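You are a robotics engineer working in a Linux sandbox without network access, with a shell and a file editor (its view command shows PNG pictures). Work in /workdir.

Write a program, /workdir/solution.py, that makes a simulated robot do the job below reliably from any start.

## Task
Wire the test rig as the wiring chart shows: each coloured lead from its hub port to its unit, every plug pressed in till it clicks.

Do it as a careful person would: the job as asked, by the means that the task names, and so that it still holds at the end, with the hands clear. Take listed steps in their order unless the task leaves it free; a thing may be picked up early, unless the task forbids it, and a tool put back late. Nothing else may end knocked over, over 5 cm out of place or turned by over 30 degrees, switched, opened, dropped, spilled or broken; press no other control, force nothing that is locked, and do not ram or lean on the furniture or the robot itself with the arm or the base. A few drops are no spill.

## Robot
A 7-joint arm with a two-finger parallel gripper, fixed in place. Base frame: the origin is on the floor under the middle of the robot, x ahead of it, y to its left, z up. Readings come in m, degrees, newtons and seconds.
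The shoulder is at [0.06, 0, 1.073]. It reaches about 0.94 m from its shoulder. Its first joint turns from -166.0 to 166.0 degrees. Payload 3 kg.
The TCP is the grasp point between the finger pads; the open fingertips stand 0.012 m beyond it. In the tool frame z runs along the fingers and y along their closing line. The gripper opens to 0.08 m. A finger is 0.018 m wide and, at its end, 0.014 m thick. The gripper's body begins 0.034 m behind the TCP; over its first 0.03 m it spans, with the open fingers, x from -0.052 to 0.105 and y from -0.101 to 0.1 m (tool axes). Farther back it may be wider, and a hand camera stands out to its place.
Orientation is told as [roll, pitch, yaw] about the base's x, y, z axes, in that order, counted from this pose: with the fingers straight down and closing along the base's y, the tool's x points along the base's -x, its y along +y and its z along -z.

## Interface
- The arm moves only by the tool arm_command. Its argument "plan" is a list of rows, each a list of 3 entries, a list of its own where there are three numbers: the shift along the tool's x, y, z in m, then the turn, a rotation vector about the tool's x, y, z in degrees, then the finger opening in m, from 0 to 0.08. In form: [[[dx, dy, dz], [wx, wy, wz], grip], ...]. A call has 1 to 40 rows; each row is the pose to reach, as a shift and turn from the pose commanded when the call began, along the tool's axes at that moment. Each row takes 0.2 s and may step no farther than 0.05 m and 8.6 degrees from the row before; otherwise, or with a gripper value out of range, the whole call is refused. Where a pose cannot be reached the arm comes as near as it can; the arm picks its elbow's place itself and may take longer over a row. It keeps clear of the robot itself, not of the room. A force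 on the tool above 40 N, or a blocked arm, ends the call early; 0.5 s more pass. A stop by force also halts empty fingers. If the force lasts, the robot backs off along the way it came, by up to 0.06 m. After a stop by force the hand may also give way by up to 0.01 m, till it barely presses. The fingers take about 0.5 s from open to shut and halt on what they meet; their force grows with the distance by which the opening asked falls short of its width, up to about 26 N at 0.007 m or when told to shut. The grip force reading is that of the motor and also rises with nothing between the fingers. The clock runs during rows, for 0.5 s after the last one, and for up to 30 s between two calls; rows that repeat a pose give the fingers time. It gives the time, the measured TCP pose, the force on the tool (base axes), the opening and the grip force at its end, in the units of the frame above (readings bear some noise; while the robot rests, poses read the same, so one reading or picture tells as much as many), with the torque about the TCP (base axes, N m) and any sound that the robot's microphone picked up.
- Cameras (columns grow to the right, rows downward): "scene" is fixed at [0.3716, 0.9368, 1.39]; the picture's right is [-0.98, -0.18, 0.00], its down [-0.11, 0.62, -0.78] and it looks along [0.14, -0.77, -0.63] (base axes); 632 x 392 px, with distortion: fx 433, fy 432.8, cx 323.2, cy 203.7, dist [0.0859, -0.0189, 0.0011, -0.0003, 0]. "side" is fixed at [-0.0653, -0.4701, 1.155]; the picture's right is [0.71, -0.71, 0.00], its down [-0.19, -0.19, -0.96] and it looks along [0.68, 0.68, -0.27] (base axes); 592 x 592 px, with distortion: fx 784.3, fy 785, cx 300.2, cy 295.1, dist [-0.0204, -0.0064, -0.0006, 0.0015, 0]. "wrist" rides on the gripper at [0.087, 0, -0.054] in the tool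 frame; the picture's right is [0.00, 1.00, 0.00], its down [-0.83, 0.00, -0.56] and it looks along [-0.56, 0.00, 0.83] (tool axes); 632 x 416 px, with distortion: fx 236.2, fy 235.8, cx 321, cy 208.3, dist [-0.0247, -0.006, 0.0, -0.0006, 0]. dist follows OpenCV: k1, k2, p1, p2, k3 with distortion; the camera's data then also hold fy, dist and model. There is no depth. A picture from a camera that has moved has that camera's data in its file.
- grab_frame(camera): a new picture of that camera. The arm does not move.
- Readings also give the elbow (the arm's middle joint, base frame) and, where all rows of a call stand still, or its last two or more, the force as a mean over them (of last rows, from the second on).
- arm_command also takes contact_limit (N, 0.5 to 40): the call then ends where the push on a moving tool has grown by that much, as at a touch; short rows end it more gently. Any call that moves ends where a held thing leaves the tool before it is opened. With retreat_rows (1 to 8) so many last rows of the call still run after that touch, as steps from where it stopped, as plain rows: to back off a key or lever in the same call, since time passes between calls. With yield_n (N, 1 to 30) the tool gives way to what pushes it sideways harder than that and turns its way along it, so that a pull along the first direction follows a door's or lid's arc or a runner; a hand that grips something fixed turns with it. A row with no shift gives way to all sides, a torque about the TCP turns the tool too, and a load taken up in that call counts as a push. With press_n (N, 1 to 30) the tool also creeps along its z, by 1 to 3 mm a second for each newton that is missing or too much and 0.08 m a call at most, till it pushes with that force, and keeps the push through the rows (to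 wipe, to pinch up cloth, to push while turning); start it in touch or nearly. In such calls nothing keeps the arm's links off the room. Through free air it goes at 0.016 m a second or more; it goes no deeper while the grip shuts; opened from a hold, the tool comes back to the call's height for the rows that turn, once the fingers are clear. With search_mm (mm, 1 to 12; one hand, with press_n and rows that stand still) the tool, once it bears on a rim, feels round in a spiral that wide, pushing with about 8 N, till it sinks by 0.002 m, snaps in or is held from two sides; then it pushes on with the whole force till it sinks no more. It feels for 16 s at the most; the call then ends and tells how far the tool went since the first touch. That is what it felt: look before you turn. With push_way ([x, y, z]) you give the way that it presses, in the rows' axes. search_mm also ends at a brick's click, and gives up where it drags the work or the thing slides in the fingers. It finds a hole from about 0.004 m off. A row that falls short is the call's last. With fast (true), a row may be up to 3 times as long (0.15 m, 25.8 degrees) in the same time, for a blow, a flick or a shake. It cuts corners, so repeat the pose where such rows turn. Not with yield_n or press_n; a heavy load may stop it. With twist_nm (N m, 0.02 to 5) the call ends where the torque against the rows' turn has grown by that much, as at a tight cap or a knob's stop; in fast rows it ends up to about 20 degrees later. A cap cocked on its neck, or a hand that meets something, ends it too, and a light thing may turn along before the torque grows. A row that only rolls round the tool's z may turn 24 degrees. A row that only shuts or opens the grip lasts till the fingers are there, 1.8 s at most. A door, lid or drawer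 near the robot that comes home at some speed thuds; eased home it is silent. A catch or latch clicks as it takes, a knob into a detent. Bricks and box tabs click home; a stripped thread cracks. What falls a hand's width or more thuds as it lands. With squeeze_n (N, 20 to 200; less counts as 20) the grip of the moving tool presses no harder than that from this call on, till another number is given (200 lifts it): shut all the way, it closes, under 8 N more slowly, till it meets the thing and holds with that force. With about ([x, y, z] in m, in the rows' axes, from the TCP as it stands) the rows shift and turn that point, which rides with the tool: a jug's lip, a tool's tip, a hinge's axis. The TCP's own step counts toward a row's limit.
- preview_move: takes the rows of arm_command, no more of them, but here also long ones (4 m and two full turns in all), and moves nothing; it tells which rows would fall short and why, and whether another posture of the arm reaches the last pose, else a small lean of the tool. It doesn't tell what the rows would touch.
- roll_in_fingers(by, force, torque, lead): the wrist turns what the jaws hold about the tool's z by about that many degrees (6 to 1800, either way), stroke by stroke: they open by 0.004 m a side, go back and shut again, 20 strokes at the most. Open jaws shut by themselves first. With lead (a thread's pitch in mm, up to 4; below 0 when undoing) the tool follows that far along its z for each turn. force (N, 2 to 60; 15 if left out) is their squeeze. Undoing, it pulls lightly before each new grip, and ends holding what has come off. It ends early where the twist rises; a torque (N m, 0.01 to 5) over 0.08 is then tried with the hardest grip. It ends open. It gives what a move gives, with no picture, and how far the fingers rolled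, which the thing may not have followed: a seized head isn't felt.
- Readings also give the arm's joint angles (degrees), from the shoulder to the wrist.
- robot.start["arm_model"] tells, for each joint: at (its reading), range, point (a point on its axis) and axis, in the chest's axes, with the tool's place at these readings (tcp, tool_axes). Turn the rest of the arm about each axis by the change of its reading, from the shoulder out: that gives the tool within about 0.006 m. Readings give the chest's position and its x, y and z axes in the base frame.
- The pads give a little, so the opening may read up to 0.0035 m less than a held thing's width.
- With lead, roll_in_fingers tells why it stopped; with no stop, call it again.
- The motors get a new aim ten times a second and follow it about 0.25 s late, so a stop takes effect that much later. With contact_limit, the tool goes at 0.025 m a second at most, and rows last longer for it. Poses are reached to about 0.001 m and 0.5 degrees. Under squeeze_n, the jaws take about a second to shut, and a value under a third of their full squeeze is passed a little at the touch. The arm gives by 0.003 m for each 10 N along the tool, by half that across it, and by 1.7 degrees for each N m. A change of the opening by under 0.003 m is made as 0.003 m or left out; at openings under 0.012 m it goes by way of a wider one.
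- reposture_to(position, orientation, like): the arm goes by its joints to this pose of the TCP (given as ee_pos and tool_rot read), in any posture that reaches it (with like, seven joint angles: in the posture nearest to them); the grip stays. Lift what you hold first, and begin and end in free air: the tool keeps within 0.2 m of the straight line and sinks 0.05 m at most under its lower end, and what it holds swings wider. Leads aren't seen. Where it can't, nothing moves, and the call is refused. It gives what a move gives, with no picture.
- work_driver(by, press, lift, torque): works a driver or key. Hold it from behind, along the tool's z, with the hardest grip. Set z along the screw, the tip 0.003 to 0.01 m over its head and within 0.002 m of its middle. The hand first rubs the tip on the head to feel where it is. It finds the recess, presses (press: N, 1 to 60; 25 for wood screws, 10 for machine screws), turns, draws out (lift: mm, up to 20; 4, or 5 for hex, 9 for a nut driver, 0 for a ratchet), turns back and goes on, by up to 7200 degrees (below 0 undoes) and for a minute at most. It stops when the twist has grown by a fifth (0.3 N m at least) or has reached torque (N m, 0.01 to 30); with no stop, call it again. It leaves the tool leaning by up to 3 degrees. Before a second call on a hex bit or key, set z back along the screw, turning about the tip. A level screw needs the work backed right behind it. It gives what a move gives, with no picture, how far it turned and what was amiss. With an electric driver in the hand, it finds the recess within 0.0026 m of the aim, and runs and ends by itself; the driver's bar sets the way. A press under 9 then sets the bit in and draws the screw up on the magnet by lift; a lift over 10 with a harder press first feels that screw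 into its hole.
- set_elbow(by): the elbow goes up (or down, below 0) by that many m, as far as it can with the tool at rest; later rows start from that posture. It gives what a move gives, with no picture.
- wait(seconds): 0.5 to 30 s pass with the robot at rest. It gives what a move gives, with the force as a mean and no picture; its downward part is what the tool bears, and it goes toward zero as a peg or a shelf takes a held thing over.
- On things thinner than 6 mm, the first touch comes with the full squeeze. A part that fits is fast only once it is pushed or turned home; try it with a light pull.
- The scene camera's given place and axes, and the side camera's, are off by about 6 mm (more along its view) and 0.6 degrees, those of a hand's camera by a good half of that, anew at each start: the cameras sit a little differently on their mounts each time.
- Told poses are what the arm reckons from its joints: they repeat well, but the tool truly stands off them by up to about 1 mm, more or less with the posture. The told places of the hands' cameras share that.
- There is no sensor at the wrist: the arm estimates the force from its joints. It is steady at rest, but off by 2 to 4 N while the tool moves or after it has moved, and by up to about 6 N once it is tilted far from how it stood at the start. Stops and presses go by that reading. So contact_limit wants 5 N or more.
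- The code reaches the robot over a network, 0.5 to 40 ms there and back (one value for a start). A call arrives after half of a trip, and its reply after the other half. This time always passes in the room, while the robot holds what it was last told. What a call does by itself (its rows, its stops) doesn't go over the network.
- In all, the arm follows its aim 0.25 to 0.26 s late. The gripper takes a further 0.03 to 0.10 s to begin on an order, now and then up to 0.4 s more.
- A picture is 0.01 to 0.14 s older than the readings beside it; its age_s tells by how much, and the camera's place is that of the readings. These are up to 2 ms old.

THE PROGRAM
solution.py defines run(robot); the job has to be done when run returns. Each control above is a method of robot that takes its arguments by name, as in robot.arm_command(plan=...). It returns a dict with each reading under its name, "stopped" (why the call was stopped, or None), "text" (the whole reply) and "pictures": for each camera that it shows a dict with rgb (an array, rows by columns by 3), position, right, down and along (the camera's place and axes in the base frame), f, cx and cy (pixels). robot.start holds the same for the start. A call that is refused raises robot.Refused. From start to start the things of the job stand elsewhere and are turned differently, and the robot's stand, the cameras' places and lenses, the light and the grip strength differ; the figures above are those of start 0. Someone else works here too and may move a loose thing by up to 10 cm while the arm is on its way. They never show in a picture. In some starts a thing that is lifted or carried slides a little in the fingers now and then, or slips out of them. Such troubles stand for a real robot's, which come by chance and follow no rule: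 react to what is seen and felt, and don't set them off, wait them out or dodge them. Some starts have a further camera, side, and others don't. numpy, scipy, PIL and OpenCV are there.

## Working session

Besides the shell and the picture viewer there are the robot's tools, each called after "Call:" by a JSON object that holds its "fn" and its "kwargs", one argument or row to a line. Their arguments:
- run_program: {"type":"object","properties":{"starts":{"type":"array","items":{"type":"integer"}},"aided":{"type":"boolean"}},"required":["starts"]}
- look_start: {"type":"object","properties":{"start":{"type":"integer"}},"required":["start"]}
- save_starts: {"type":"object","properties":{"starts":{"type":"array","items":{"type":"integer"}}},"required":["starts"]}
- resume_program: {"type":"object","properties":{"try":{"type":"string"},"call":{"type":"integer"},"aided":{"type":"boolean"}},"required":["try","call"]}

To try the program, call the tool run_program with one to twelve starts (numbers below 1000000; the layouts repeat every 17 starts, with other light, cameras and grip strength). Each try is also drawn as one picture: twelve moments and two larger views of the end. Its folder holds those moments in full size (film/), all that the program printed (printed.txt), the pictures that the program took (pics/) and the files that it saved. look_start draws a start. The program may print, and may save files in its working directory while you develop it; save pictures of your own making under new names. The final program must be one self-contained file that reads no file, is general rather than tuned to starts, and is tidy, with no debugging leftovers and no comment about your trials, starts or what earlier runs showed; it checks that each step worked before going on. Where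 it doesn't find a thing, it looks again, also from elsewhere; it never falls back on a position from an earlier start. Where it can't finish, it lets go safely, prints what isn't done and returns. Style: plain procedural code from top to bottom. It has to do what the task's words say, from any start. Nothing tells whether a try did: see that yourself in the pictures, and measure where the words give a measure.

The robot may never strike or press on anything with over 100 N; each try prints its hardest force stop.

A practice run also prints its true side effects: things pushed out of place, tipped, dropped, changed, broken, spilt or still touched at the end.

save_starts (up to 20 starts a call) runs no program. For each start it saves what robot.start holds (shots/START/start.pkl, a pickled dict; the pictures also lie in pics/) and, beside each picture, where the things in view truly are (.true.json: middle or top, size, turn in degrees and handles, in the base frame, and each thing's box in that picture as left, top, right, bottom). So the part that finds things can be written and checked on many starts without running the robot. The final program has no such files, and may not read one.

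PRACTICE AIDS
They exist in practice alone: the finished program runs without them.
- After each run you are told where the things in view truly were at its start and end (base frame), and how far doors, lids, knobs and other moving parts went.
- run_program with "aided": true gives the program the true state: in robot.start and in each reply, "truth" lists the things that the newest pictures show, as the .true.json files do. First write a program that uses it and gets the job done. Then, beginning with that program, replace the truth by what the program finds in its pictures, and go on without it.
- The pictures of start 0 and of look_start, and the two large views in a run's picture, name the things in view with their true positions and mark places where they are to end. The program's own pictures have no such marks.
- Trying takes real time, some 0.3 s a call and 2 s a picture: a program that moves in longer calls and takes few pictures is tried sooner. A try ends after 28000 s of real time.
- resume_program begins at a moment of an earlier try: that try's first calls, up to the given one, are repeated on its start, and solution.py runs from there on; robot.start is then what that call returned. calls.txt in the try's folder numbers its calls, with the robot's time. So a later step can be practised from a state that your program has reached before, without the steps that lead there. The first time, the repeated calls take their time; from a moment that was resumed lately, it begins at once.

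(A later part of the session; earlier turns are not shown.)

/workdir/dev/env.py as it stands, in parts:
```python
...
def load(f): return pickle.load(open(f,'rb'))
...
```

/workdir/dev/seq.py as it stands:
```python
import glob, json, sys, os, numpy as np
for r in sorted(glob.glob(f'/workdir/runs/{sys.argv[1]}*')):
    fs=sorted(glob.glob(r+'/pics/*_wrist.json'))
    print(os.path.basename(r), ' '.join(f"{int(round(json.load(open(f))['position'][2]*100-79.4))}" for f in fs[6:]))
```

Call:
{"fn": "run_program", "kwargs": {
  "starts": [412,413,414,415,416,5417,15418,25419,135420,445421,755422,965423]
}}

```text
start 412: the program ran to its end; ended at 561 s after 394 calls; force stops 0; side effects: none; picture: runs/041_start412/film.png
truly, at the start (base frame, m): red lead middle [0.607, 0.146, 0.757]; red plug middle [0.623, 0.248, 0.76], turned -177.0 degrees; red plug middle [0.579, 0.245, 0.76], turned -177.0 degrees; yellow lead middle [0.362, 0.132, 0.757]; yellow plug middle [0.378, 0.235, 0.76], turned -177.0 degrees; yellow plug middle [0.334, 0.232, 0.76], turned -177.0 degrees; green lead middle [0.689, 0.151, 0.757]; green plug middle [0.705, 0.254, 0.76], turned -177.0 degrees; green plug middle [0.661, 0.251, 0.76], turned -177.0 degrees; white lead middle [0.443, 0.137, 0.757]; white plug middle [0.459, 0.24, 0.76], turned -177.0 degrees; white plug middle [0.415, 0.238, 0.76], turned -177.0 degrees; blue lead middle [0.525, 0.142, 0.757]; blue plug middle [0.541, 0.243, 0.759], turned -177.0 degrees; blue plug middle [0.497, 0.24, 0.759], turned -177.0 degrees; leads tray middle [0.524, 0.165, 0.77], turned -177.0 degrees
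truly, at the end (base frame, m): red lead middle [0.554, 0.579, 0.836]; red plug middle [0.485, 0.611, 0.806], turned 169.0 degrees; red plug middle [0.579, 0.539, 0.806], turned -101.0 degrees; yellow lead middle [0.547, 0.484, 0.83]; yellow plug middle [0.559, 0.438, 0.805], turned -101.0 degrees; yellow plug middle [0.475, 0.56, 0.805], turned 79.0 degrees; green lead middle [0.574, 0.543, 0.827]; green plug middle [0.465, 0.509, 0.805], turned 79.0 degrees; green plug middle [0.589, 0.591, 0.805], turned -101.0 degrees; white lead middle [0.543, 0.442, 0.831]; white plug middle [0.549, 0.386, 0.804], turned -71.0 degrees; white plug middle [0.455, 0.458, 0.804], turned 61.0 degrees; blue lead middle [0.541, 0.443, 0.822]; blue plug middle [0.444, 0.407, 0.808], turned 79.0 degrees; blue plug middle [0.569, 0.489, 0.807], turned -101.0 degrees; test rig middle [0.542, 0.494, 0.785], turned -101.0 degrees

start 413: the program ran to its end; ended at 746 s after 509 calls; force stops 0; side effects: none; picture: runs/041_start413/film.png
truly, at the start (base frame, m): red lead middle [0.671, 0.007, 0.757]; red plug middle [0.689, 0.108, 0.76], turned -178.0 degrees; red plug middle [0.645, 0.106, 0.76], turned -178.0 degrees; yellow lead middle [0.425, -0.002, 0.757]; yellow plug middle [0.443, 0.1, 0.76], turned -178.0 degrees; yellow plug middle [0.399, 0.098, 0.76], turned -178.0 degrees; green lead middle [0.753, 0.01, 0.757]; green plug middle [0.771, 0.113, 0.76], turned -178.0 degrees; green plug middle [0.727, 0.111, 0.76], turned -178.0 degrees; white lead middle [0.507, 0.0, 0.757]; white plug middle [0.525, 0.104, 0.76], turned -178.0 degrees; white plug middle [0.481, 0.102, 0.76], turned -178.0 degrees; blue lead middle [0.589, 0.004, 0.757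]; blue plug middle [0.607, 0.104, 0.759], turned -178.0 degrees; blue plug middle [0.563, 0.103, 0.759], turned -178.0 degrees; test rig middle [0.573, 0.33, 0.785], turned -96.0 degrees
truly, at the end (base frame, m): red lead middle [0.568, 0.417, 0.834]; red plug middle [0.505, 0.442, 0.807], turned -144.0 degrees; red plug middle [0.605, 0.379, 0.806], turned -95.0 degrees; yellow lead middle [0.568, 0.318, 0.828]; yellow plug middle [0.595, 0.276, 0.805], turned -96.0 degrees; yellow plug middle [0.5, 0.39, 0.805], turned 84.0 degrees; green lead middle [0.562, 0.42, 0.81]; green plug middle [0.494, 0.338, 0.805], turned -95.0 degrees; green plug middle [0.611, 0.431, 0.805], turned -95.0 degrees; white lead middle [0.587, 0.284, 0.846]; white plug middle [0.59, 0.224, 0.804], turned -66.0 degrees; white plug middle [0.49, 0.286, 0.804], turned 83.0 degrees; blue lead middle [0.578, 0.275, 0.823]; blue plug middle [0.483, 0.234, 0.808], turned 84.0 degrees; blue plug middle [0.6, 0.328, 0.807], turned -95.0 degrees; test rig middle [0.573, 0.331, 0.785], turned -96.0 degrees

start 414: the program ran to its end; ended at 591 s after 414 calls; force stops 0; side effects: none; picture: runs/041_start414/film.png
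truly, at the start (base frame, m): red lead middle [0.656, 0.143, 0.757]; red plug middle [0.683, 0.242, 0.76], turned 178.0 degrees; red plug middle [0.639, 0.244, 0.76], turned 178.0 degrees; yellow lead middle [0.411, 0.154, 0.757]; yellow plug middle [0.437, 0.254, 0.76], turned 178.0 degrees; yellow plug middle [0.393, 0.256, 0.76], turned 178.0 degrees; green lead middle [0.739, 0.139, 0.757]; green plug middle [0.765, 0.24, 0.76], turned 178.0 degrees; green plug middle [0.721, 0.242, 0.76], turned 178.0 degrees; white lead middle [0.493, 0.15, 0.757]; white plug middle [0.519, 0.251, 0.76], turned 178.0 degrees; white plug middle [0.475, 0.253, 0.76], turned 178.0 degrees; blue lead middle [0.574, 0.147, 0.757]; blue plug middle [0.601, 0.245, 0.759], turned 178.0 degrees; blue plug middle [0.557, 0.247, 0.759], turned 178.0 degrees; leads tray middle [0.576, 0.17, 0.77], turned 178.0 degrees
truly, at the end (base frame, m): red lead middle [0.553, 0.542, 0.824]; red plug middle [0.492, 0.569, 0.807], turned 175.0 degrees; red plug middle [0.598, 0.514, 0.806], turned -91.0 degrees; yellow lead middle [0.575, 0.459, 0.832]; yellow plug middle [0.595, 0.41, 0.805], turned -92.0 degrees; yellow plug middle [0.492, 0.516, 0.805], turned 88.0 degrees; green lead middle [0.538, 0.56, 0.822]; green plug middle [0.49, 0.464, 0.805], turned -91.0 degrees; green plug middle [0.599, 0.566, 0.805], turned -91.0 degrees; white lead middle [0.587, 0.416, 0.842]; white plug middle [0.594, 0.358, 0.804], turned -61.0 degrees; white plug middle [0.49, 0.412, 0.804], turned 88.0 degrees; blue lead middle [0.575, 0.411, 0.823]; blue plug middle [0.487, 0.36, 0.808], turned 89.0 degrees; blue plug middle [0.596, 0.462, 0.807], turned -91.0 degrees; test rig middle [0.569, 0.463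, 0.785], turned -91.0 degrees

start 415: the program ran to its end; ended at 646 s after 454 calls; force stops 0; side effects: none; picture: runs/041_start415/film.png
truly, at the start (base frame, m): red lead middle [0.62, -0.386, 0.757]; red plug middle [0.705, -0.328, 0.76], turned 136.0 degrees; red plug middle [0.673, -0.298, 0.76], turned 136.0 degrees; yellow lead middle [0.442, -0.216, 0.757]; yellow plug middle [0.528, -0.158, 0.76], turned 136.0 degrees; yellow plug middle [0.496, -0.127, 0.76], turned 136.0 degrees; green lead middle [0.68, -0.442, 0.757]; green plug middle [0.766, -0.384, 0.76], turned 136.0 degrees; green plug middle [0.734, -0.353, 0.76], turned 136.0 degrees; white lead middle [0.501, -0.273, 0.757]; white plug middle [0.588, -0.214, 0.76], turned 136.0 degrees; white plug middle [0.556, -0.184, 0.76], turned 136.0 degrees; blue lead middle [0.561, -0.329, 0.757]; blue plug middle [0.646, -0.272, 0.759], turned 136.0 degrees; blue plug middle [0.614, -0.242, 0.759], turned 136.0 degrees
truly, at the end (base frame, m): red lead middle [0.854, -0.01, 0.833]; red plug middle [0.771, 0.021, 0.807], turned 115.0 degrees; red plug middle [0.856, -0.061, 0.806], turned -107.0 degrees; yellow lead middle [0.807, -0.114, 0.828]; yellow plug middle [0.825, -0.16, 0.805], turned -108.0 degrees; yellow plug middle [0.756, -0.028, 0.805], turned 72.0 degrees; green lead middle [0.842, -0.058, 0.825]; green plug middle [0.739, -0.078, 0.805], turned 72.0 degrees; green plug middle [0.873, -0.011, 0.805], turned -108.0 degrees; white lead middle [0.816, -0.155, 0.842]; white plug middle [0.809, -0.209, 0.804], turned -78.0 degrees; white plug middle [0.724, -0.127, 0.804], turned 71.0 degrees; blue lead middle [0.802, -0.157, 0.822]; blue plug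 middle [0.707, -0.176, 0.808], turned 72.0 degrees; blue plug middle [0.841, -0.111, 0.807], turned -108.0 degrees; test rig middle [0.814, -0.102, 0.785], turned -108.0 degrees

start 416: the program ran to its end; ended at 638 s after 460 calls; force stops 0; side effects: none; picture: runs/041_start416/film.png
truly, at the start (base frame, m): red lead middle [0.709, 0.17, 0.757]; red plug middle [0.739, 0.269, 0.76], turned 176.0 degrees; red plug middle [0.695, 0.272, 0.76], turned 176.0 degrees; yellow lead middle [0.464, 0.188, 0.757]; yellow plug middle [0.493, 0.287, 0.76], turned 176.0 degrees; yellow plug middle [0.449, 0.29, 0.76], turned 176.0 degrees; green lead middle [0.792, 0.165, 0.757]; green plug middle [0.82, 0.265, 0.76], turned 176.0 degrees; green plug middle [0.777, 0.268, 0.76], turned 176.0 degrees; white lead middle [0.546, 0.181, 0.757]; white plug middle [0.575, 0.282, 0.76], turned 176.0 degrees; white plug middle [0.531, 0.285, 0.76], turned 176.0 degrees; blue lead middle [0.628, 0.176, 0.757]; blue plug middle [0.657, 0.274, 0.759], turned 176.0 degrees; blue plug middle [0.613, 0.277, 0.759], turned 176.0 degrees; test rig middle [0.615, 0.496, 0.785], turned -95.0 degrees
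truly, at the end (base frame, m): red lead middle [0.61, 0.583, 0.823]; red plug middle [0.545, 0.606, 0.807], turned 133.0 degrees; red plug middle [0.647, 0.546, 0.806], turned -93.0 degrees; yellow lead middle [0.621, 0.491, 0.837]; yellow plug middle [0.639, 0.442, 0.805], turned -95.0 degrees; yellow plug middle [0.542, 0.554, 0.805], turned 85.0 degrees; green lead middle [0.629, 0.521, 0.822]; green plug middle [0.537, 0.503, 0.805], turned 85.0 degrees; green plug middle [0.651, 0.598, 0.805], turned -94.0 degrees; white lead middle [0.631, 0.447, 0.841]; white plug middle [0.635, 0.39, 0.804], turned -64.0 degrees; white plug middle [0.533, 0.451, 0.804], turned 85.0 degrees; blue lead middle [0.621, 0.447, 0.821]; blue plug middle [0.528, 0.399, 0.807], turned 85.0 degrees; blue plug middle [0.643, 0.494, 0.807], turned -94.0 degrees; test rig middle [0.615, 0.496, 0.785], turned -95.0 degrees

start 5417: the program ran to its end; ended at 546 s after 385 calls; force stops 0; side effects: none; picture: runs/041_start5417/film.png
truly, at the start (base frame, m): red lead middle [0.76, 0.093, 0.757]; red plug middle [0.782, 0.193, 0.76], turned 180.0 degrees; red plug middle [0.738, 0.194, 0.76], turned 180.0 degrees; yellow lead middle [0.514, 0.095, 0.757]; yellow plug middle [0.536, 0.196, 0.76], turned 180.0 degrees; yellow plug middle [0.492, 0.197, 0.76], turned 180.0 degrees; green lead middle [0.842, 0.093, 0.757]; green plug middle [0.864, 0.195, 0.76], turned 180.0 degrees; green plug middle [0.82, 0.195, 0.76], turned 180.0 degrees; white lead middle [0.596, 0.094, 0.757]; white plug middle [0.618, 0.197, 0.76], turned 180.0 degrees; white plug middle [0.574, 0.197, 0.76], turned 180.0 degrees; blue lead middle [0.678, 0.094, 0.757]; blue plug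 middle [0.7, 0.194, 0.759], turned 180.0 degrees; blue plug middle [0.656, 0.194, 0.759], turned 180.0 degrees; leads tray middle [0.678, 0.117, 0.77], turned 180.0 degrees
truly, at the end (base frame, m): red lead middle [0.665, 0.513, 0.838]; red plug middle [0.588, 0.528, 0.807], turned -178.0 degrees; red plug middle [0.699, 0.484, 0.807], turned -83.0 degrees; yellow lead middle [0.683, 0.424, 0.83]; yellow plug middle [0.708, 0.381, 0.804], turned -85.0 degrees; yellow plug middle [0.594, 0.476, 0.805], turned 95.0 degrees; green lead middle [0.633, 0.524, 0.823]; green plug middle [0.597, 0.424, 0.805], turned -84.0 degrees; green plug middle [0.694, 0.537, 0.805], turned -85.0 degrees; white lead middle [0.699, 0.386, 0.842]; white plug middle [0.712, 0.329, 0.804], turned -54.0 degrees; white plug middle [0.603, 0.372, 0.804], turned 94.0 degrees; blue lead middle [0.695, 0.379, 0.826]; blue plug middle [0.605, 0.32, 0.808], turned 95.0 degrees; blue plug middle [0.703, 0.433, 0.807], turned -84.0 degrees; test rig middle [0.675, 0.431, 0.785], turned -85.0 degrees

start 15418: the program ran to its end; ended at 550 s after 381 calls; force stops 0; side effects: none; picture: runs/041_start15418/film.png
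truly, at the start (base frame, m): red lead middle [0.764, 0.015, 0.757]; red plug middle [0.785, 0.116, 0.76], turned -179.0 degrees; red plug middle [0.741, 0.115, 0.76], turned -179.0 degrees; yellow lead middle [0.519, 0.012, 0.757]; yellow plug middle [0.539, 0.114, 0.76], turned -179.0 degrees; yellow plug middle [0.495, 0.114, 0.76], turned -179.0 degrees; green lead middle [0.847, 0.017, 0.757]; green plug middle [0.867, 0.119, 0.76], turned -179.0 degrees; green plug middle [0.823, 0.118, 0.76], turned -179.0 degrees; white lead middle [0.601, 0.013, 0.757]; white plug middle [0.621, 0.116, 0.76], turned -179.0 degrees; white plug middle [0.577, 0.115, 0.76], turned -179.0 degrees; blue lead middle [0.682, 0.015, 0.757]; blue plug middle [0.703, 0.115, 0.759], turned -179.0 degrees; blue plug middle [0.659, 0.114, 0.759], turned -179.0 degrees; test rig middle [0.694, 0.349, 0.785], turned -80.0 degrees
truly, at the end (base frame, m): red lead middle [0.689, 0.43, 0.831]; red plug middle [0.599, 0.439, 0.807], turned 144.0 degrees; red plug middle [0.713, 0.405, 0.806], turned -80.0 degrees; yellow lead middle [0.698, 0.353, 0.841]; yellow plug middle [0.731, 0.303, 0.805], turned -81.0 degrees; yellow plug middle [0.609, 0.388, 0.805], turned 99.0 degrees; green lead middle [0.695, 0.405, 0.828]; green plug middle [0.617, 0.336, 0.805], turned 100.0 degrees; green plug middle [0.705, 0.457, 0.805], turned -80.0 degrees; white lead middle [0.721, 0.307, 0.846]; white plug middle [0.739, 0.251, 0.804], turned -50.0 degrees; white plug middle [0.626, 0.285, 0.804], turned 99.0 degrees; blue lead middle [0.717, 0.3, 0.826]; blue plug middle [0.634, 0.234, 0.807], turned 100.0 degrees; blue plug middle [0.722, 0.354, 0.807], turned -80.0 degrees; test rig middle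 [0.694, 0.349, 0.785], turned -80.0 degrees

start 25419: the program ran to its end; ended at 591 s after 418 calls; force stops 0; side effects: none; picture: runs/041_start25419/film.png
truly, at the start (base frame, m): red lead middle [0.607, 0.146, 0.757]; red plug middle [0.623, 0.248, 0.76], turned -177.0 degrees; red plug middle [0.579, 0.245, 0.76], turned -177.0 degrees; yellow lead middle [0.361, 0.133, 0.757]; yellow plug middle [0.377, 0.235, 0.76], turned -177.0 degrees; yellow plug middle [0.334, 0.233, 0.76], turned -177.0 degrees; green lead middle [0.689, 0.151, 0.757]; green plug middle [0.705, 0.254, 0.76], turned -177.0 degrees; green plug middle [0.661, 0.252, 0.76], turned -177.0 degrees; white lead middle [0.443, 0.137, 0.757]; white plug middle [0.459, 0.24, 0.76], turned -177.0 degrees; white plug middle [0.415, 0.238, 0.76], turned -177.0 degrees; blue lead middle [0.525, 0.142, 0.757]; blue plug middle [0.541, 0.243, 0.759], turned -177.0 degrees; blue plug middle [0.497, 0.24, 0.759], turned -177.0 degrees; leads tray middle [0.524, 0.165, 0.77], turned -177.0 degrees
truly, at the end (base frame, m): red lead middle [0.566, 0.571, 0.832]; red plug middle [0.484, 0.612, 0.807], turned 123.0 degrees; red plug middle [0.579, 0.54, 0.806], turned -100.0 degrees; yellow lead middle [0.538, 0.487, 0.831]; yellow plug middle [0.559, 0.438, 0.805], turned -101.0 degrees; yellow plug middle [0.475, 0.561, 0.805], turned 79.0 degrees; green lead middle [0.564, 0.547, 0.827]; green plug middle [0.464, 0.509, 0.805], turned 79.0 degrees; green plug middle [0.589, 0.591, 0.804], turned -101.0 degrees; white lead middle [0.551, 0.446, 0.845]; white plug middle [0.549, 0.387, 0.804], turned -70.0 degrees; white plug middle [0.455, 0.458, 0.804], turned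 79.0 degrees; blue lead middle [0.541, 0.443, 0.822]; blue plug middle [0.444, 0.407, 0.808], turned 79.0 degrees; blue plug middle [0.569, 0.489, 0.807], turned -101.0 degrees; test rig middle [0.542, 0.494, 0.785], turned -101.0 degrees

start 135420: the program ran to its end; ended at 582 s after 403 calls; force stops 0; side effects: none; picture: runs/041_start135420/film.png
truly, at the start (base frame, m): red lead middle [0.708, 0.067, 0.757]; red plug middle [0.732, 0.167, 0.76], turned 179.0 degrees; red plug middle [0.688, 0.167, 0.76], turned 179.0 degrees; yellow lead middle [0.462, 0.071, 0.757]; yellow plug middle [0.486, 0.172, 0.76], turned 179.0 degrees; yellow plug middle [0.442, 0.173, 0.76], turned 179.0 degrees; green lead middle [0.79, 0.066, 0.757]; green plug middle [0.814, 0.167, 0.76], turned 179.0 degrees; green plug middle [0.77, 0.168, 0.76], turned 179.0 degrees; white lead middle [0.544, 0.069, 0.757]; white plug middle [0.568, 0.172, 0.76], turned 179.0 degrees; white plug middle [0.524, 0.172, 0.76], turned 179.0 degrees; blue lead middle [0.626, 0.068, 0.757]; blue plug middle [0.65, 0.168, 0.759], turned 179.0 degrees; blue plug middle [0.606, 0.168, 0.759], turned 179.0 degrees
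truly, at the end (base frame, m): red lead middle [0.673, 0.492, 0.829]; red plug middle [0.619, 0.54, 0.807], turned 154.0 degrees; red plug middle [0.694, 0.449, 0.806], turned -114.0 degrees; yellow lead middle [0.652, 0.407, 0.83]; yellow plug middle [0.651, 0.354, 0.805], turned -114.0 degrees; yellow plug middle [0.598, 0.492, 0.805], turned 65.0 degrees; green lead middle [0.683, 0.459, 0.827]; green plug middle [0.575, 0.445, 0.805], turned 66.0 degrees; green plug middle [0.716, 0.496, 0.805], turned -114.0 degrees; white lead middle [0.64, 0.362, 0.833]; white plug middle [0.629, 0.307, 0.804], turned -84.0 degrees; white plug middle [0.555, 0.398, 0.804], turned 30.0 degrees; blue lead middle [0.633, 0.36, 0.821]; blue plug middle [0.532, 0.351, 0.807], turned 66.0 degrees; blue plug middle [0.672, 0.401, 0.807], turned -114.0 degrees; test rig middle [0.647, 0.413, 0.785], turned -114.0 degrees

start 445421: the program ran to its end; ended at 540 s after 382 calls; force stops 0; side effects: none; picture: runs/041_start445421/film.png
truly, at the start (base frame, m): red lead middle [0.607, 0.146, 0.757]; red plug middle [0.623, 0.248, 0.76], turned -177.0 degrees; red plug middle [0.579, 0.245, 0.76], turned -177.0 degrees; yellow lead middle [0.361, 0.133, 0.757]; yellow plug middle [0.377, 0.235, 0.76], turned -177.0 degrees; yellow plug middle [0.334, 0.233, 0.76], turned -177.0 degrees; green lead middle [0.689, 0.151, 0.757]; green plug middle [0.705, 0.254, 0.76], turned -177.0 degrees; green plug middle [0.661, 0.252, 0.76], turned -177.0 degrees; white lead middle [0.443, 0.137, 0.757]; white plug middle [0.459, 0.24, 0.76], turned -177.0 degrees; white plug middle [0.415, 0.238, 0.76], turned -177.0 degrees; blue lead middle [0.525, 0.142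, 0.757]; blue plug middle [0.541, 0.243, 0.759], turned -177.0 degrees; blue plug middle [0.497, 0.24, 0.759], turned -177.0 degrees
truly, at the end (base frame, m): red lead middle [0.552, 0.577, 0.831]; red plug middle [0.484, 0.612, 0.807], turned 167.0 degrees; red plug middle [0.579, 0.539, 0.806], turned -100.0 degrees; yellow lead middle [0.537, 0.483, 0.828]; yellow plug middle [0.559, 0.438, 0.804], turned -102.0 degrees; yellow plug middle [0.475, 0.56, 0.805], turned 78.0 degrees; green lead middle [0.54, 0.585, 0.81]; green plug middle [0.465, 0.509, 0.805], turned -101.0 degrees; green plug middle [0.589, 0.591, 0.805], turned -101.0 degrees; white lead middle [0.552, 0.446, 0.846]; white plug middle [0.549, 0.387, 0.804], turned -71.0 degrees; white plug middle [0.456, 0.458, 0.804], turned 78.0 degrees; blue lead middle [0.54, 0.442, 0.822]; blue plug middle [0.444, 0.407, 0.808], turned 79.0 degrees; blue plug middle [0.569, 0.489, 0.806], turned -101.0 degrees; test rig middle [0.542, 0.494, 0.785], turned -101.0 degrees

start 755422: the program ran to its end; ended at 3721 s after 1837 calls; force stops 4, the hardest at 48 N; side effects: rig board tipped; rig board on the floor; rig red lead a on the floor; rig yellow lead a on the floor; rig yellow lead b on the floor; rig white lead b on the floor; picture: runs/041_start755422/film.png
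truly, at the start (base frame, m): red lead middle [0.753, 0.127, 0.757]; red plug middle [0.774, 0.228, 0.76], turned -179.0 degrees; red plug middle [0.73, 0.227, 0.76], turned -179.0 degrees; yellow lead middle [0.507, 0.123, 0.757]; yellow plug middle [0.528, 0.225, 0.76], turned -179.0 degrees; yellow plug middle [0.484, 0.224, 0.76], turned -179.0 degrees; green lead middle [0.835, 0.129, 0.757]; green plug middle [0.855, 0.231, 0.76], turned -179.0 degrees; green plug middle [0.811, 0.23, 0.76], turned -179.0 degrees; white lead middle [0.589, 0.124, 0.757]; white plug middle [0.609, 0.227, 0.76], turned -179.0 degrees; white plug middle [0.566, 0.226, 0.76], turned -179.0 degrees; blue lead middle [0.671, 0.126, 0.757]; blue plug middle [0.692, 0.226, 0.759], turned -179.0 degrees; blue plug middle [0.648, 0.225, 0.759], turned -179.0 degrees
truly, at the end (base frame, m): red lead middle [0.428, 0.244, 0.055]; red plug middle [0.491, 0.233, 0.016], turned 47.0 degrees; red plug middle [0.426, 0.288, 0.078], turned 179.0 degrees; yellow lead middle [0.063, 0.217, 0.051]; yellow plug middle [0.157, 0.27, 0.009], turned 166.0 degrees; yellow plug middle [-0.075, 0.258, 0.019], turned -145.0 degrees; green lead middle [0.426, 0.265, 0.086]; green plug middle [0.374, 0.285, 0.19], turned -2.0 degrees; green plug middle [0.478, 0.287, 0.084], turned 179.0 degrees; white lead middle [0.349, 0.264, 0.128]; white plug middle [0.27, 0.294, 0.085], turned 177.0 degrees; white plug middle [0.414, 0.266, 0.05], turned -32.0 degrees; blue lead middle [0.308, 0.269, 0.078]; blue plug middle [0.269, 0.284, 0.189], turned -4.0 degrees; blue plug middle [0.323, 0.219, 0.008], turned 97.0 degrees
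The green lead is not wired.
The red lead is not wired.
The yellow lead is not wired.
The white lead is not wired.

start 965423: the program ran to its end; ended at 564 s after 408 calls; force stops 0; side effects: none; picture: runs/041_start965423/film.png
truly, at the start (base frame, m): red lead middle [0.753, 0.127, 0.757]; red plug middle [0.773, 0.228, 0.76], turned -179.0 degrees; red plug middle [0.729, 0.227, 0.76], turned -179.0 degrees; yellow lead middle [0.507, 0.123, 0.757]; yellow plug middle [0.527, 0.225, 0.76], turned -179.0 degrees; yellow plug middle [0.483, 0.224, 0.76], turned -179.0 degrees; green lead middle [0.835, 0.129, 0.757]; green plug middle [0.855, 0.231, 0.76], turned -179.0 degrees; green plug middle [0.811, 0.231, 0.76], turned -179.0 degrees; white lead middle [0.589, 0.124, 0.757]; white plug middle [0.609, 0.227, 0.76], turned -179.0 degrees; white plug middle [0.565, 0.226, 0.76], turned -179.0 degrees; blue lead middle [0.671, 0.126, 0.757]; blue plug middle [0.691, 0.226, 0.759], turned -179.0 degrees; blue plug middle [0.647, 0.225, 0.759], turned -179.0 degrees; test rig middle [0.672, 0.436, 0.785], turned -94.0 degrees
truly, at the end (base frame, m): red lead middle [0.67, 0.521, 0.836]; red plug middle [0.6, 0.546, 0.807], turned 175.0 degrees; red plug middle [0.703, 0.486, 0.806], turned -93.0 degrees; yellow lead middle [0.678, 0.433, 0.83]; yellow plug middle [0.696, 0.383, 0.805], turned -94.0 degrees; yellow plug middle [0.598, 0.493, 0.805], turned 86.0 degrees; green lead middle [0.66, 0.529, 0.81]; green plug middle [0.594, 0.442, 0.805], turned -93.0 degrees; green plug middle [0.707, 0.539, 0.805], turned -93.0 degrees; white lead middle [0.687, 0.389, 0.843]; white plug middle [0.693, 0.331, 0.804], turned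 -64.0 degrees; white plug middle [0.591, 0.39, 0.804], turned 66.0 degrees; blue lead middle [0.686, 0.381, 0.826]; blue plug middle [0.586, 0.338, 0.807], turned 86.0 degrees; blue plug middle [0.7, 0.435, 0.806], turned -93.0 degrees; test rig middle [0.672, 0.436, 0.785], turned -94.0 degrees
```

View /workdir/runs/041_start755422/film.png

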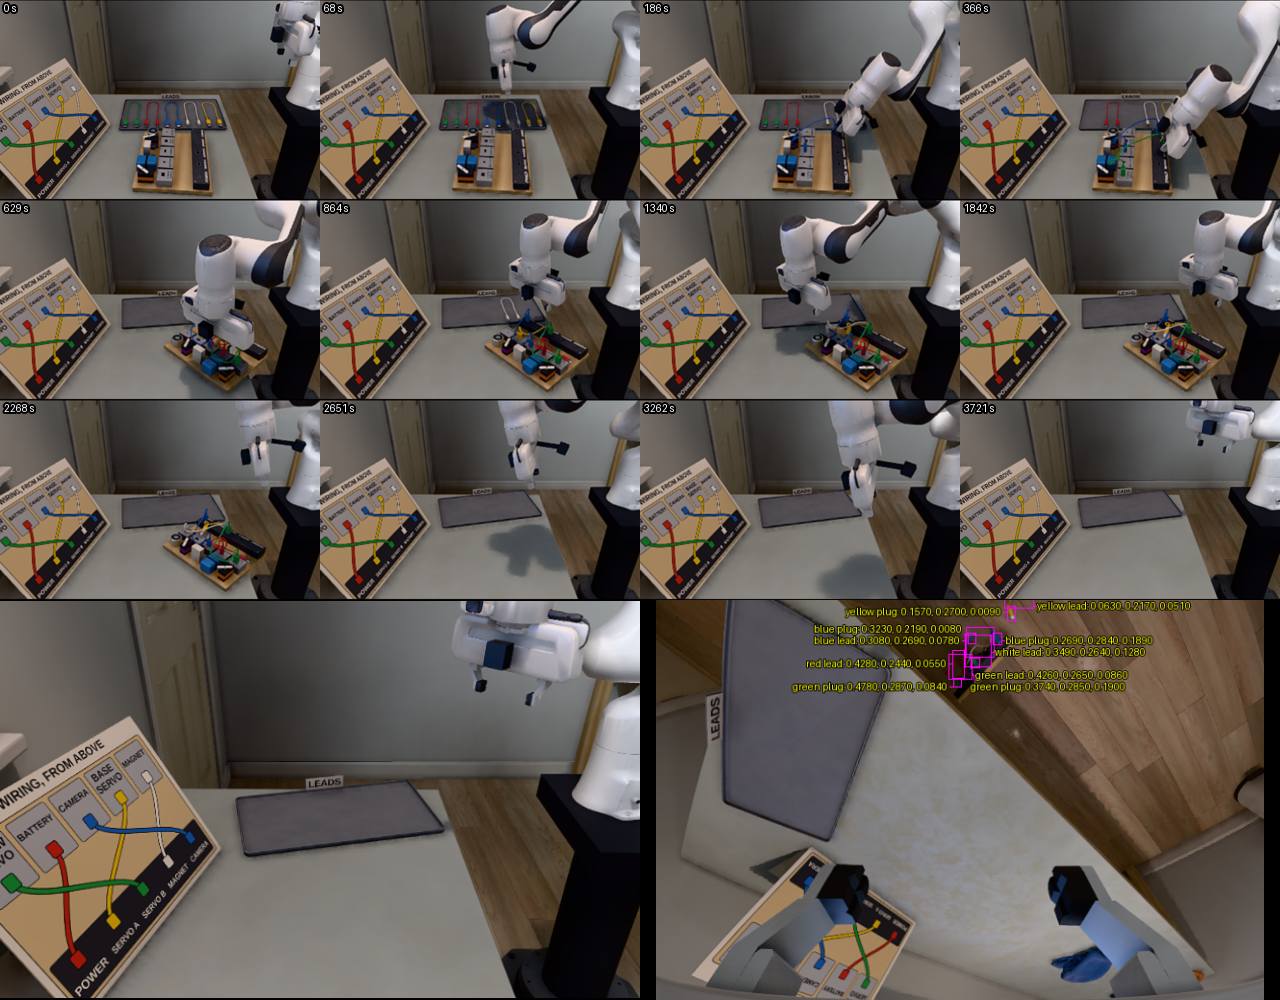

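```bash
cd /workdir; python3 dev/seq.py 041; ls runs/041_start755422/film; ls runs/041_start755422/pics | wc -l; grep -v -E "s (arm_command|grab_frame)$" runs/041_start755422/calls.txt | head -40
```

```text
041_start135420 33 19 19 11 18 6 19 19 7 19 6 33 19 19 11 18 6 19 19 9 19 19 9 19 6 33 19 19 11 18 6 19 19 8 19 6 33 19 19 11 19 6 19 19 9 19 19 8 19 6 33 19 19 11 18 6 19 19 8 19 6 22 22
041_start15418 33 19 19 11 18 6 19 19 8 19 6 33 19 19 11 18 6 19 19 9 19 19 9 19 6 33 19 19 11 18 6 19 19 9 19 6 33 19 19 11 19 6 19 19 6 19 6 33 19 19 11 19 6 19 19 8 19 6 22 22
041_start25419 33 19 19 11 18 6 19 19 9 19 19 8 19 6 33 19 19 11 19 6 19 19 8 19 19 9 19 6 33 19 19 11 18 6 19 19 9 19 6 33 19 19 11 18 6 19 19 9 19 6 33 19 19 11 18 6 19 19 8 19 6 22 22
041_start412 33 19 19 10 18 6 19 19 7 19 19 7 19 19 8 19 6 33 19 19 11 18 6 19 19 8 19 6 33 19 19 10 18 6 19 19 9 19 6 33 19 19 11 18 6 19 19 9 19 6 33 19 19 11 18 6 19 19 8 19 6 22 22
041_start413 33 19 19 10 19 19 8 19 19 33 19 19 11 18 6 19 19 6 19 19 8 19 6 33 19 19 10 18 6 19 19 8 19 6 33 19 19 10 18 6 19 19 8 19 6 6 14 19 19 5 19 6 33 19 19 11 19 19 19 19 11 18 6 19 19 9 19 6 33 19 19 11 18 6 19 19 8 19 6 22 22
041_start414 33 19 19 10 18 6 19 19 6 19 6 14 19 19 8 19 6 33 19 19 11 18 6 19 19 8 19 6 33 19 19 10 18 6 19 19 8 19 6 33 19 19 11 18 6 19 19 10 19 19 9 19 6 33 19 19 11 18 6 19 19 6 19 6 22 22
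041_start415 33 19 19 11 18 6 19 19 8 19 6 14 19 19 8 19 6 33 19 19 11 18 6 19 19 9 19 19 9 19 6 33 19 19 11 18 6 19 19 9 19 6 33 19 19 11 18 6 19 19 9 19 6 33 19 19 11 18 6 19 19 8 19 6 22 22
041_start416 33 19 19 10 18 6 19 19 8 19 19 8 19 6 33 19 19 10 18 6 19 19 11 19 6 33 19 19 11 18 6 19 19 9 19 6 6 33 19 19 11 18 6 19 19 8 19 19 8 19 6 33 19 19 11 18 6 19 19 7 19 6 22 22
041_start445421 33 19 19 11 18 6 19 19 8 19 19 8 19 6 33 19 19 11 19 6 19 19 8 19 6 33 19 19 11 19 6 19 19 8 19 6 33 19 19 11 19 6 19 19 9 19 6 33 19 19 11 18 6 19 19 7 19 6 22 22
041_start5417 33 19 19 11 18 6 19 19 9 19 19 8 19 6 33 19 19 10 18 6 19 19 8 19 6 33 19 19 11 18 6 19 19 8 19 6 33 19 19 11 18 6 19 19 10 19 6 33 19 19 11 18 6 19 19 6 19 6 22 22
041_start755422 33 19 19 10 19 19 19 19 10 19 19 19 19 11 18 6 19 19 18 6 6 8 19 19 33 19 19 19 19 33 19 19 19 19 33 19 19 19 19 33 19 19 19 19 33 19 19 19 19 19 33 19 19 19 19 33 6 19 19 19 19 33 19 19 19 19 33 19 19 19 19 33 19 19 19 19 33 19 19 19 19 33 19 19 19 19 33 19 19 19 19 33 19 19 19 19 33 19 19 19 19 19 19 33 19 19 19 19 33 19 19 19 19 33 19 19 18 6 6 6 19 19 33 19 19 19 19 33 19 19 19 19 33 19 19 19 19 33 19 19 19 19 33 19 19 19 19 33 19 19 22 22 19 19 21 21 19 19 21 21 19 19 33 19 19 19 19 19 19 33 33 33 33 33 19 19 33 33 33 33 33 22 22 19 19 33 33 33 33 33 19 19 33 33 33 33 33 19 19 33 19 19 19 19 33 19 19 19 19 33 27 19 19 19 33 19 19 19 19 33 27 20 19 19 19 19 33 19 19 19 19 33 19 19 19 19 33 28 20 19 19 33 19 19 19 19 33 27 20 26 19 22 22 19 19 33 33 33 33 33 19 19 33 33 33 33 33 19 19 33 33 33 33 33 19 19 33 33 33 33 33 19 19 33 33 33 33 33 19 19 33 33 33 33 33 19 19 33 19 19 19 19 33 19 19 19 19 33 28 20 19 19 33 19 19 19 19 33 19 19 19 19 19 19 33 19 19 19 19 33 19 19 19 19 33 28 20 19 19 33 19 19 19 19 33 19 19 26 19 22 22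 14 19 19 8 19 6 33 19 19 11 18 6 19 19 8 19 6 33 19 19 11 18 6 19 19 6 19 19 6 19 6 14 19 19 33 19 19 19 19 33 19 19 19 19 33 19 19 19 19 33 19 19 19 19 20 20 19 19 33 19 19 19 19 20 20 19 19 33 19 19 20 20 19 19 33 19 19 20 20 19 19 33 19 19 20 20 22 22 33 19 19 11 18 6 19 19 33 19 19 19 19 33 19 19 19 19 33 19 19 19 19 33 19 19 19 19 33 19 19 19 19 33 19 19 19 19 33 19 19 19 19 33 19 19 19 19 33 19 19 19 19 33 33 19 19 19 19 33 19 19 33 19 19 19 19 33 19 19 19 19 33 33 19 19 19 19 33 19 19 33 19 19 19 19 33 19 19 22 22 33 19 19 11 18 6 19 19 33 19 19 19 19 33 19 19 19 19 33 19 19 19 19 33 19 19 19 19 33 19 19 19 19 19 19 33 19 19 19 19 33 19 19 19 19 33 19 19 19 19 33 19 19 19 19 33 19 19 19 19 33 19 19 19 19 33 19 19 19 19 33 19 19 19 19 33 19 19
041_start965423 33 19 19 11 18 6 19 19 9 19 19 8 18 6 33 19 19 11 18 6 19 19 6 19 6 33 19 19 10 18 6 19 19 9 19 6 33 19 19 11 18 6 19 19 10 19 19 7 19 6 33 19 19 11 18 6 19 19 8 19 6 22 22
00_0s.png
01_68s.png
02_186s.png
03_366s.png
04_629s.png
05_864s.png
06_1340s.png
07_1842s.png
08_2268s.png
09_2651s.png
10_3262s.png
11_3721s.png
1234
571 845.7 s set_elbow
681 1083.7 s set_elbow
832 1386.0 s set_elbow
998 1723.1 s set_elbow
1238 2230.0 s set_elbow
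1391 2570.1 s set_elbow
1406 2593.4 s set_elbow
1421 2638.2 s set_elbow
1436 2682.7 s set_elbow
1438 2695.3 s reposture_to
1445 2708.1 s set_elbow
1449 2719.9 s reposture_to
1466 2766.4 s reposture_to
1471 2775.5 s reposture_to
1474 2780.7 s set_elbow
1478 2796.8 s reposture_to
1495 2844.8 s reposture_to
1500 2855.0 s reposture_to
1503 2859.9 s set_elbow
1507 2875.2 s reposture_to
1520 2906.4 s set_elbow
1524 2917.9 s reposture_to
1541 2962.7 s reposture_to
1546 2967.2 s set_elbow
1551 2981.2 s set_elbow
1553 2993.5 s reposture_to
1568 3039.4 s reposture_to
1573 3049.5 s reposture_to
1576 3054.5 s set_elbow
1579 3069.4 s reposture_to
1584 3079.9 s reposture_to
1587 3085.7 s set_elbow
1597 3108.4 s set_elbow
1663 3288.5 s set_elbow
1678 3328.8 s set_elbow
1693 3368.7 s set_elbow
1695 3380.1 s reposture_to
1702 3392.5 s set_elbow
1706 3403.9 s reposture_to
1723 3446.7 s reposture_to
```

```bash
cd /workdir && cat > dev/seq2.py <<'EOF'
import glob, json, sys, os, numpy as np
r=glob.glob(f'/workdir/runs/{sys.argv[1]}')[0]
T={int(l.split()[0]):float(l.split()[1]) for l in open(r+'/calls.txt') if l[0].isdigit()}
fs=sorted(glob.glob(r+'/pics/*_wrist.json'),key=lambda f:int(os.path.basename(f).split('_')[0]))
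out=[]
for f in fs:
    n=int(os.path.basename(f).split('_')[0])
    if int(sys.argv[2])<=n<=int(sys.argv[3]):
        out.append(f"{n}@{T.get(n,0):.0f}s:{int(round(json.load(open(f))['position'][2]*100-79.4))}")
print(' '.join(out))
EOF
python3 dev/seq2.py 041_start755422 0 520
```

```text
0@0s:34 3@3s:38 5@5s:18 8@11s:20 10@13s:20 13@15s:27 15@20s:33 18@27s:19 20@28s:19 24@34s:10 35@49s:19 38@56s:19 40@60s:19 43@68s:19 47@75s:10 50@79s:19 52@81s:19 55@92s:19 57@94s:19 61@99s:11 72@112s:18 74@114s:6 98@145s:19 100@148s:19 104@151s:8 110@159s:19 112@161s:6 127@174s:6 206@273s:14 213@280s:19 215@282s:19 219@288s:8 225@299s:19 227@304s:6 249@335s:33 251@338s:19 253@340s:19 257@347s:11 267@360s:18 269@363s:6 290@393s:19 292@395s:19 296@406s:8 301@413s:19 303@416s:6 323@441s:33 325@443s:19 328@448s:19 331@452s:11 340@465s:18 342@467s:6 365@496s:19 367@500s:19 370@502s:6 379@522s:19 381@527s:19 384@528s:6 389@540s:19 391@545s:6 402@563s:14 406@568s:19 408@569s:19 410@573s:33 412@574s:19 414@579s:19 417@585s:19 419@589s:19 421@593s:33 423@598s:19 425@601s:19 427@602s:19 429@605s:19 431@610s:33 434@615s:19 436@618s:19 438@623s:19 440@629s:19 442@631s:33 444@636s:19 446@639s:19 448@642s:19 450@644s:19 453@649s:20 455@656s:20 457@657s:19 459@661s:19 461@663s:33 463@666s:19 465@668s:19 475@690s:19 477@697s:19 479@699s:20 481@702s:20 483@707s:19 485@712s:19 487@717s:33 489@721s:19 492@728s:19 494@730s:20 496@731s:20 498@736s:19 500@738s:19 502@740s:33 504@742s:19 506@747s:19 508@750s:20 511@753s:20 513@755s:19 515@758s:19 517@762s:33 519@764s:19
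```

```bash
cd /workdir && cat > dev/mont.py <<'EOF'
import glob, sys, os, cv2, numpy as np
r=glob.glob(f'/workdir/runs/{sys.argv[1]}')[0]; cols=int(sys.argv[2]); s=float(sys.argv[3])
ims=[]
for n in sys.argv[4:]:
    im=cv2.resize(cv2.imread(f'{r}/pics/{int(n):03d}_wrist.png'),None,fx=s,fy=s,interpolation=cv2.INTER_AREA if s<1 else cv2.INTER_CUBIC)
    cv2.putText(im,n,(5,20),0,0.7,(0,255,255),2); ims.append(im)
while len(ims)%cols: ims.append(ims[0]*0)
cv2.imwrite('/workdir/v/a.png',np.vstack([np.hstack(ims[i:i+cols]) for i in range(0,len(ims),cols)]))
EOF
python3 dev/mont.py 041_start755422 3 0.8 365 367 370 379 381 384 389 391 402 406 408 410; sed -n 362,412p runs/041_start755422/calls.txt | awk '{printf "%s@%s%s ", $1,$2,($4=="grab_frame"?"P":"")}'
```

```text
362@488.8P 363@490.5 364@490.5P 365@495.5 366@495.5P 367@500.5 368@500.5P 369@502.1 370@502.1P 371@507.7 372@507.7P 373@509.2 374@509.3P 375@515.3 376@515.3P 377@520.0 378@520.0P 379@521.6 380@521.6P 381@526.7 382@526.7P 383@528.4 384@528.4P 385@533.8 386@533.8P 387@538.9 388@538.9P 389@540.5 390@540.5P 391@545.3 392@545.3P 393@547.1 394@547.1P 395@551.8 396@551.8P 397@556.5 398@556.5P 399@558.1 400@558.1P 401@562.8 402@562.9P 403@564.4 404@564.4P 405@567.7 406@567.7P 407@569.2 408@569.2P 409@572.7 410@572.7P 411@574.5 412@574.5P 
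```

View /workdir/v/a.png

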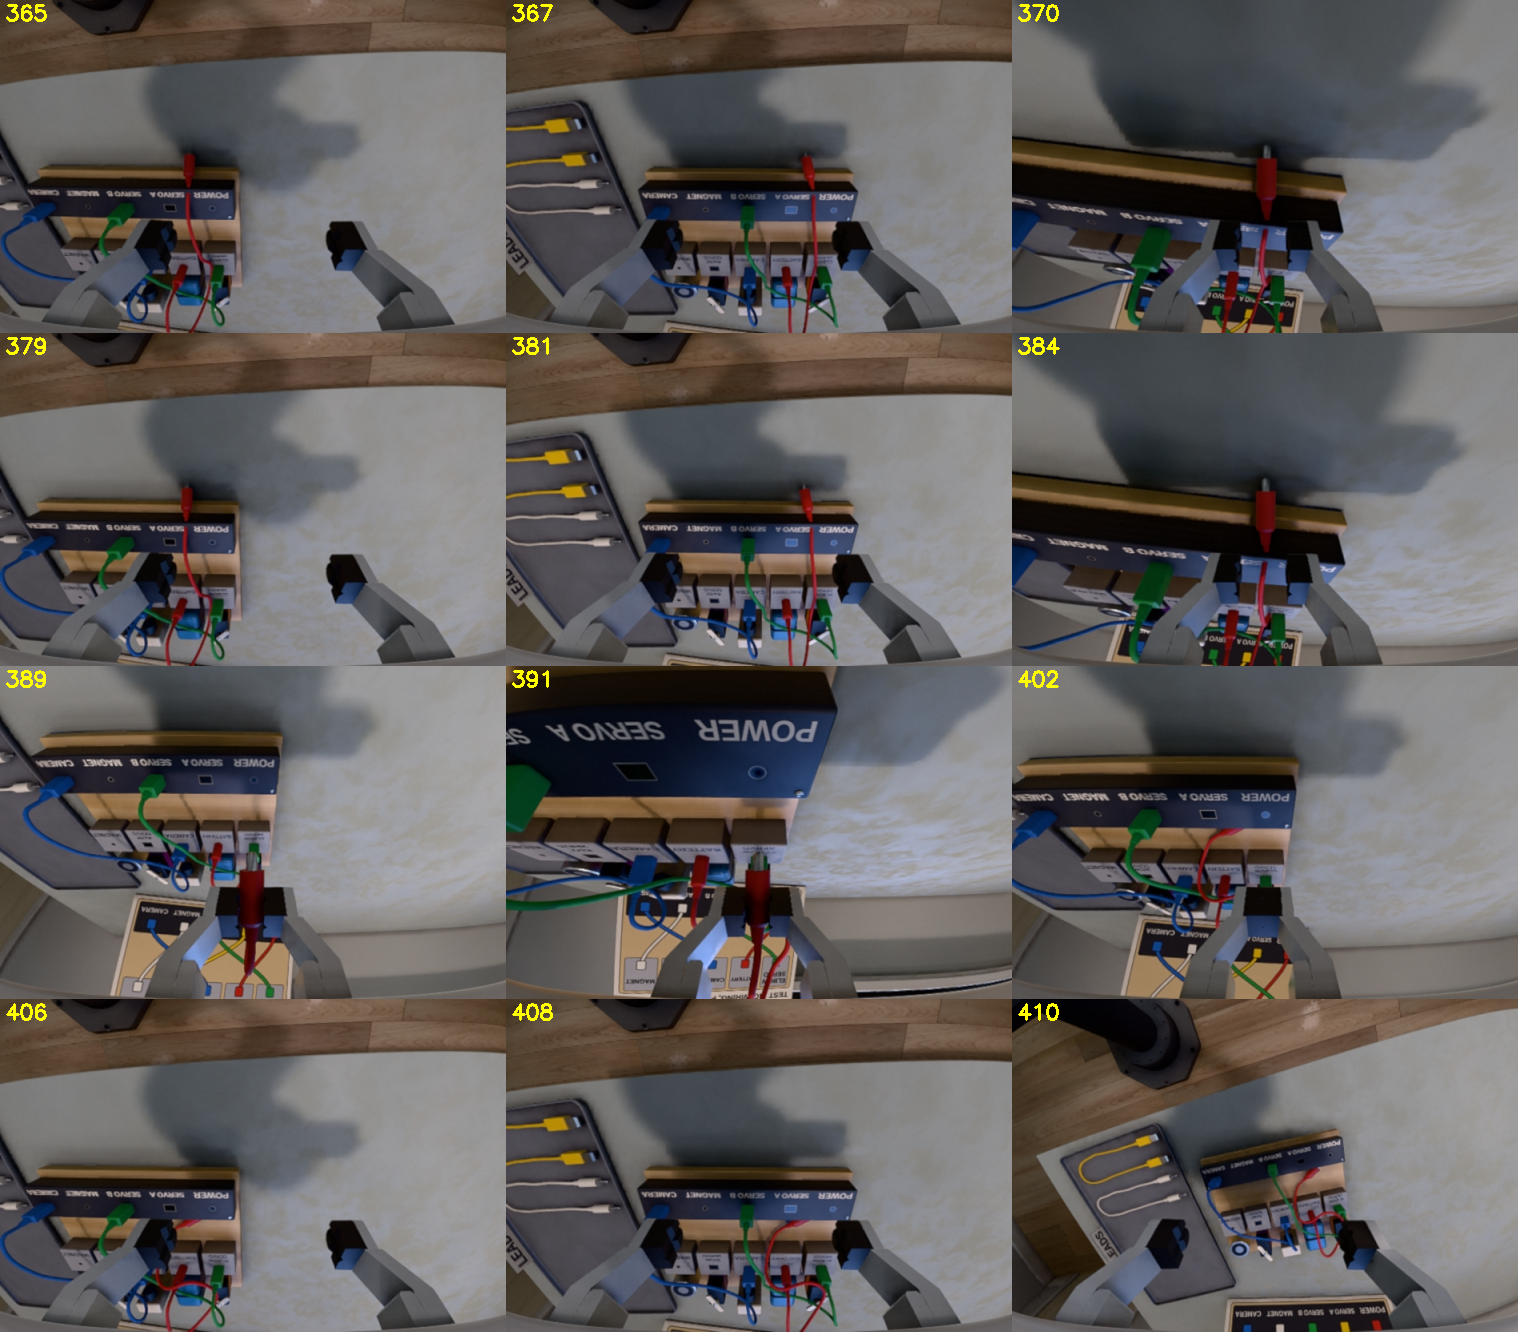

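```bash
cd /workdir && cat > dev/seq2.py <<'EOF'
import glob, json, sys, os, numpy as np
r=glob.glob(f'/workdir/runs/{sys.argv[1]}')[0]
G=[(int(l.split()[0]),float(l.split()[1])) for l in open(r+'/calls.txt') if 'grab_frame' in l]
fs=[f for f in sorted(glob.glob(r+'/pics/*.json'),key=lambda f:int(os.path.basename(f).split('_')[0])) if not os.path.basename(f).startswith('000')]
print(len(G),len(fs))
out=[]
for f,(c,t) in zip(fs,G):
    n=int(os.path.basename(f).split('_')[0])
    if int(sys.argv[2])<=n<=int(sys.argv[3]):
        z=int(round(json.load(open(f))['position'][2]*100-79.4))
        out.append(f"{n}(c{c},{t:.0f}s):{z}" if z not in (19,20) or len(sys.argv)>4 else f"{n}")
print(' '.join(out))
EOF
python3 dev/seq2.py 041_start755422 380 900
```

```text
614 614
381 384(c341,465s):6 389 391(c348,475s):6 402(c358,485s):14 406 408 410(c366,496s):33 412 414 417 419 421(c376,515s):33 423 425 427 429 431(c386,534s):33 434 436 438 440 442(c396,552s):33 444 446 448 450 453 455 457 459 461(c414,579s):33 463 465 475 477 479 481 483 485 487(c439,623s):33 489 492 494 496 498 500 502(c453,649s):33 504 506 508 511 513 515 517(c467,674s):33 519 521 523 525 545(c494,730s):22 547(c496,731s):22 577(c525,771s):33 580 582 585(c532,786s):11 593(c540,804s):18 595(c542,806s):6 616 618 620(c566,838s):33 622 624 627 629 631(c577,859s):33 634 636 638 640 642(c587,880s):33 644 646 648 650 652(c597,901s):33 654 656 659 661 663(c607,921s):33 665 667 669 671 673(c617,943s):33 675 677 679 681 684(c627,964s):33 686 688 690 692 694(c637,986s):33 696 698 700 702 704(c647,1014s):33 707 709 718 720 722(c664,1052s):33 724(c666,1056s):33 726 728 730 732 734(c676,1075s):33 737 739 742(c683,1090s):33 744 746 748 750 752(c693,1110s):33 754 756 758 760 762(c703,1131s):33 764(c705,1136s):33 767 769 771 773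 775(c715,1156s):33 777 779 781(c721,1171s):33 783 785 787 789 791(c731,1199s):33 794 796 803(c742,1221s):22 805(c744,1223s):22 812(c751,1234s):33 814 816 819(c758,1248s):11 827(c766,1267s):18 829(c768,1269s):6 851 853 855(c793,1306s):33 857 859 861 863 865(c803,1327s):33 867 869 872 874 876(c813,1348s):33 878 880 882 884 886(c823,1369s):33 888 890 892 894 897(c834,1393s):33 899
```

```bash
cd /workdir && python3 dev/mont.py 041_start755422 3 0.75 463 465 475 477 525 545 547 577 582; sed -n '418,428p;475,525p' runs/041_start755422/calls.txt | awk '{printf "%s@%s%s ", $1,$2,($4=="grab_frame"?"P":"")}'
```

```text
418@585.0P 419@588.9 420@592.1 421@593.0 422@596.8 423@597.6 424@599.4 425@601.1 426@602.4 427@602.4P 428@604.7 475@690.0P 476@694.4 477@696.9 478@697.8 479@699.4 480@700.1 481@702.5 482@704.8 483@707.1 484@709.5 485@711.9 486@714.2 487@716.8 488@719.1 489@721.4 490@724.2 491@726.4 492@728.1 493@729.7 494@729.7P 495@731.0 496@731.0P 497@733.8 498@736.2 499@737.1 500@738.0 501@739.0 502@739.9 503@740.8 504@741.5 505@743.4 506@746.8 507@749.3 508@750.2 509@751.1 510@752.0 511@752.9 512@753.8 513@754.8 514@756.5 515@758.4 516@760.8 517@761.7 518@762.6 519@763.6 520@764.5 521@765.4 522@766.5 523@768.2 524@771.0 525@771.0P 
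```

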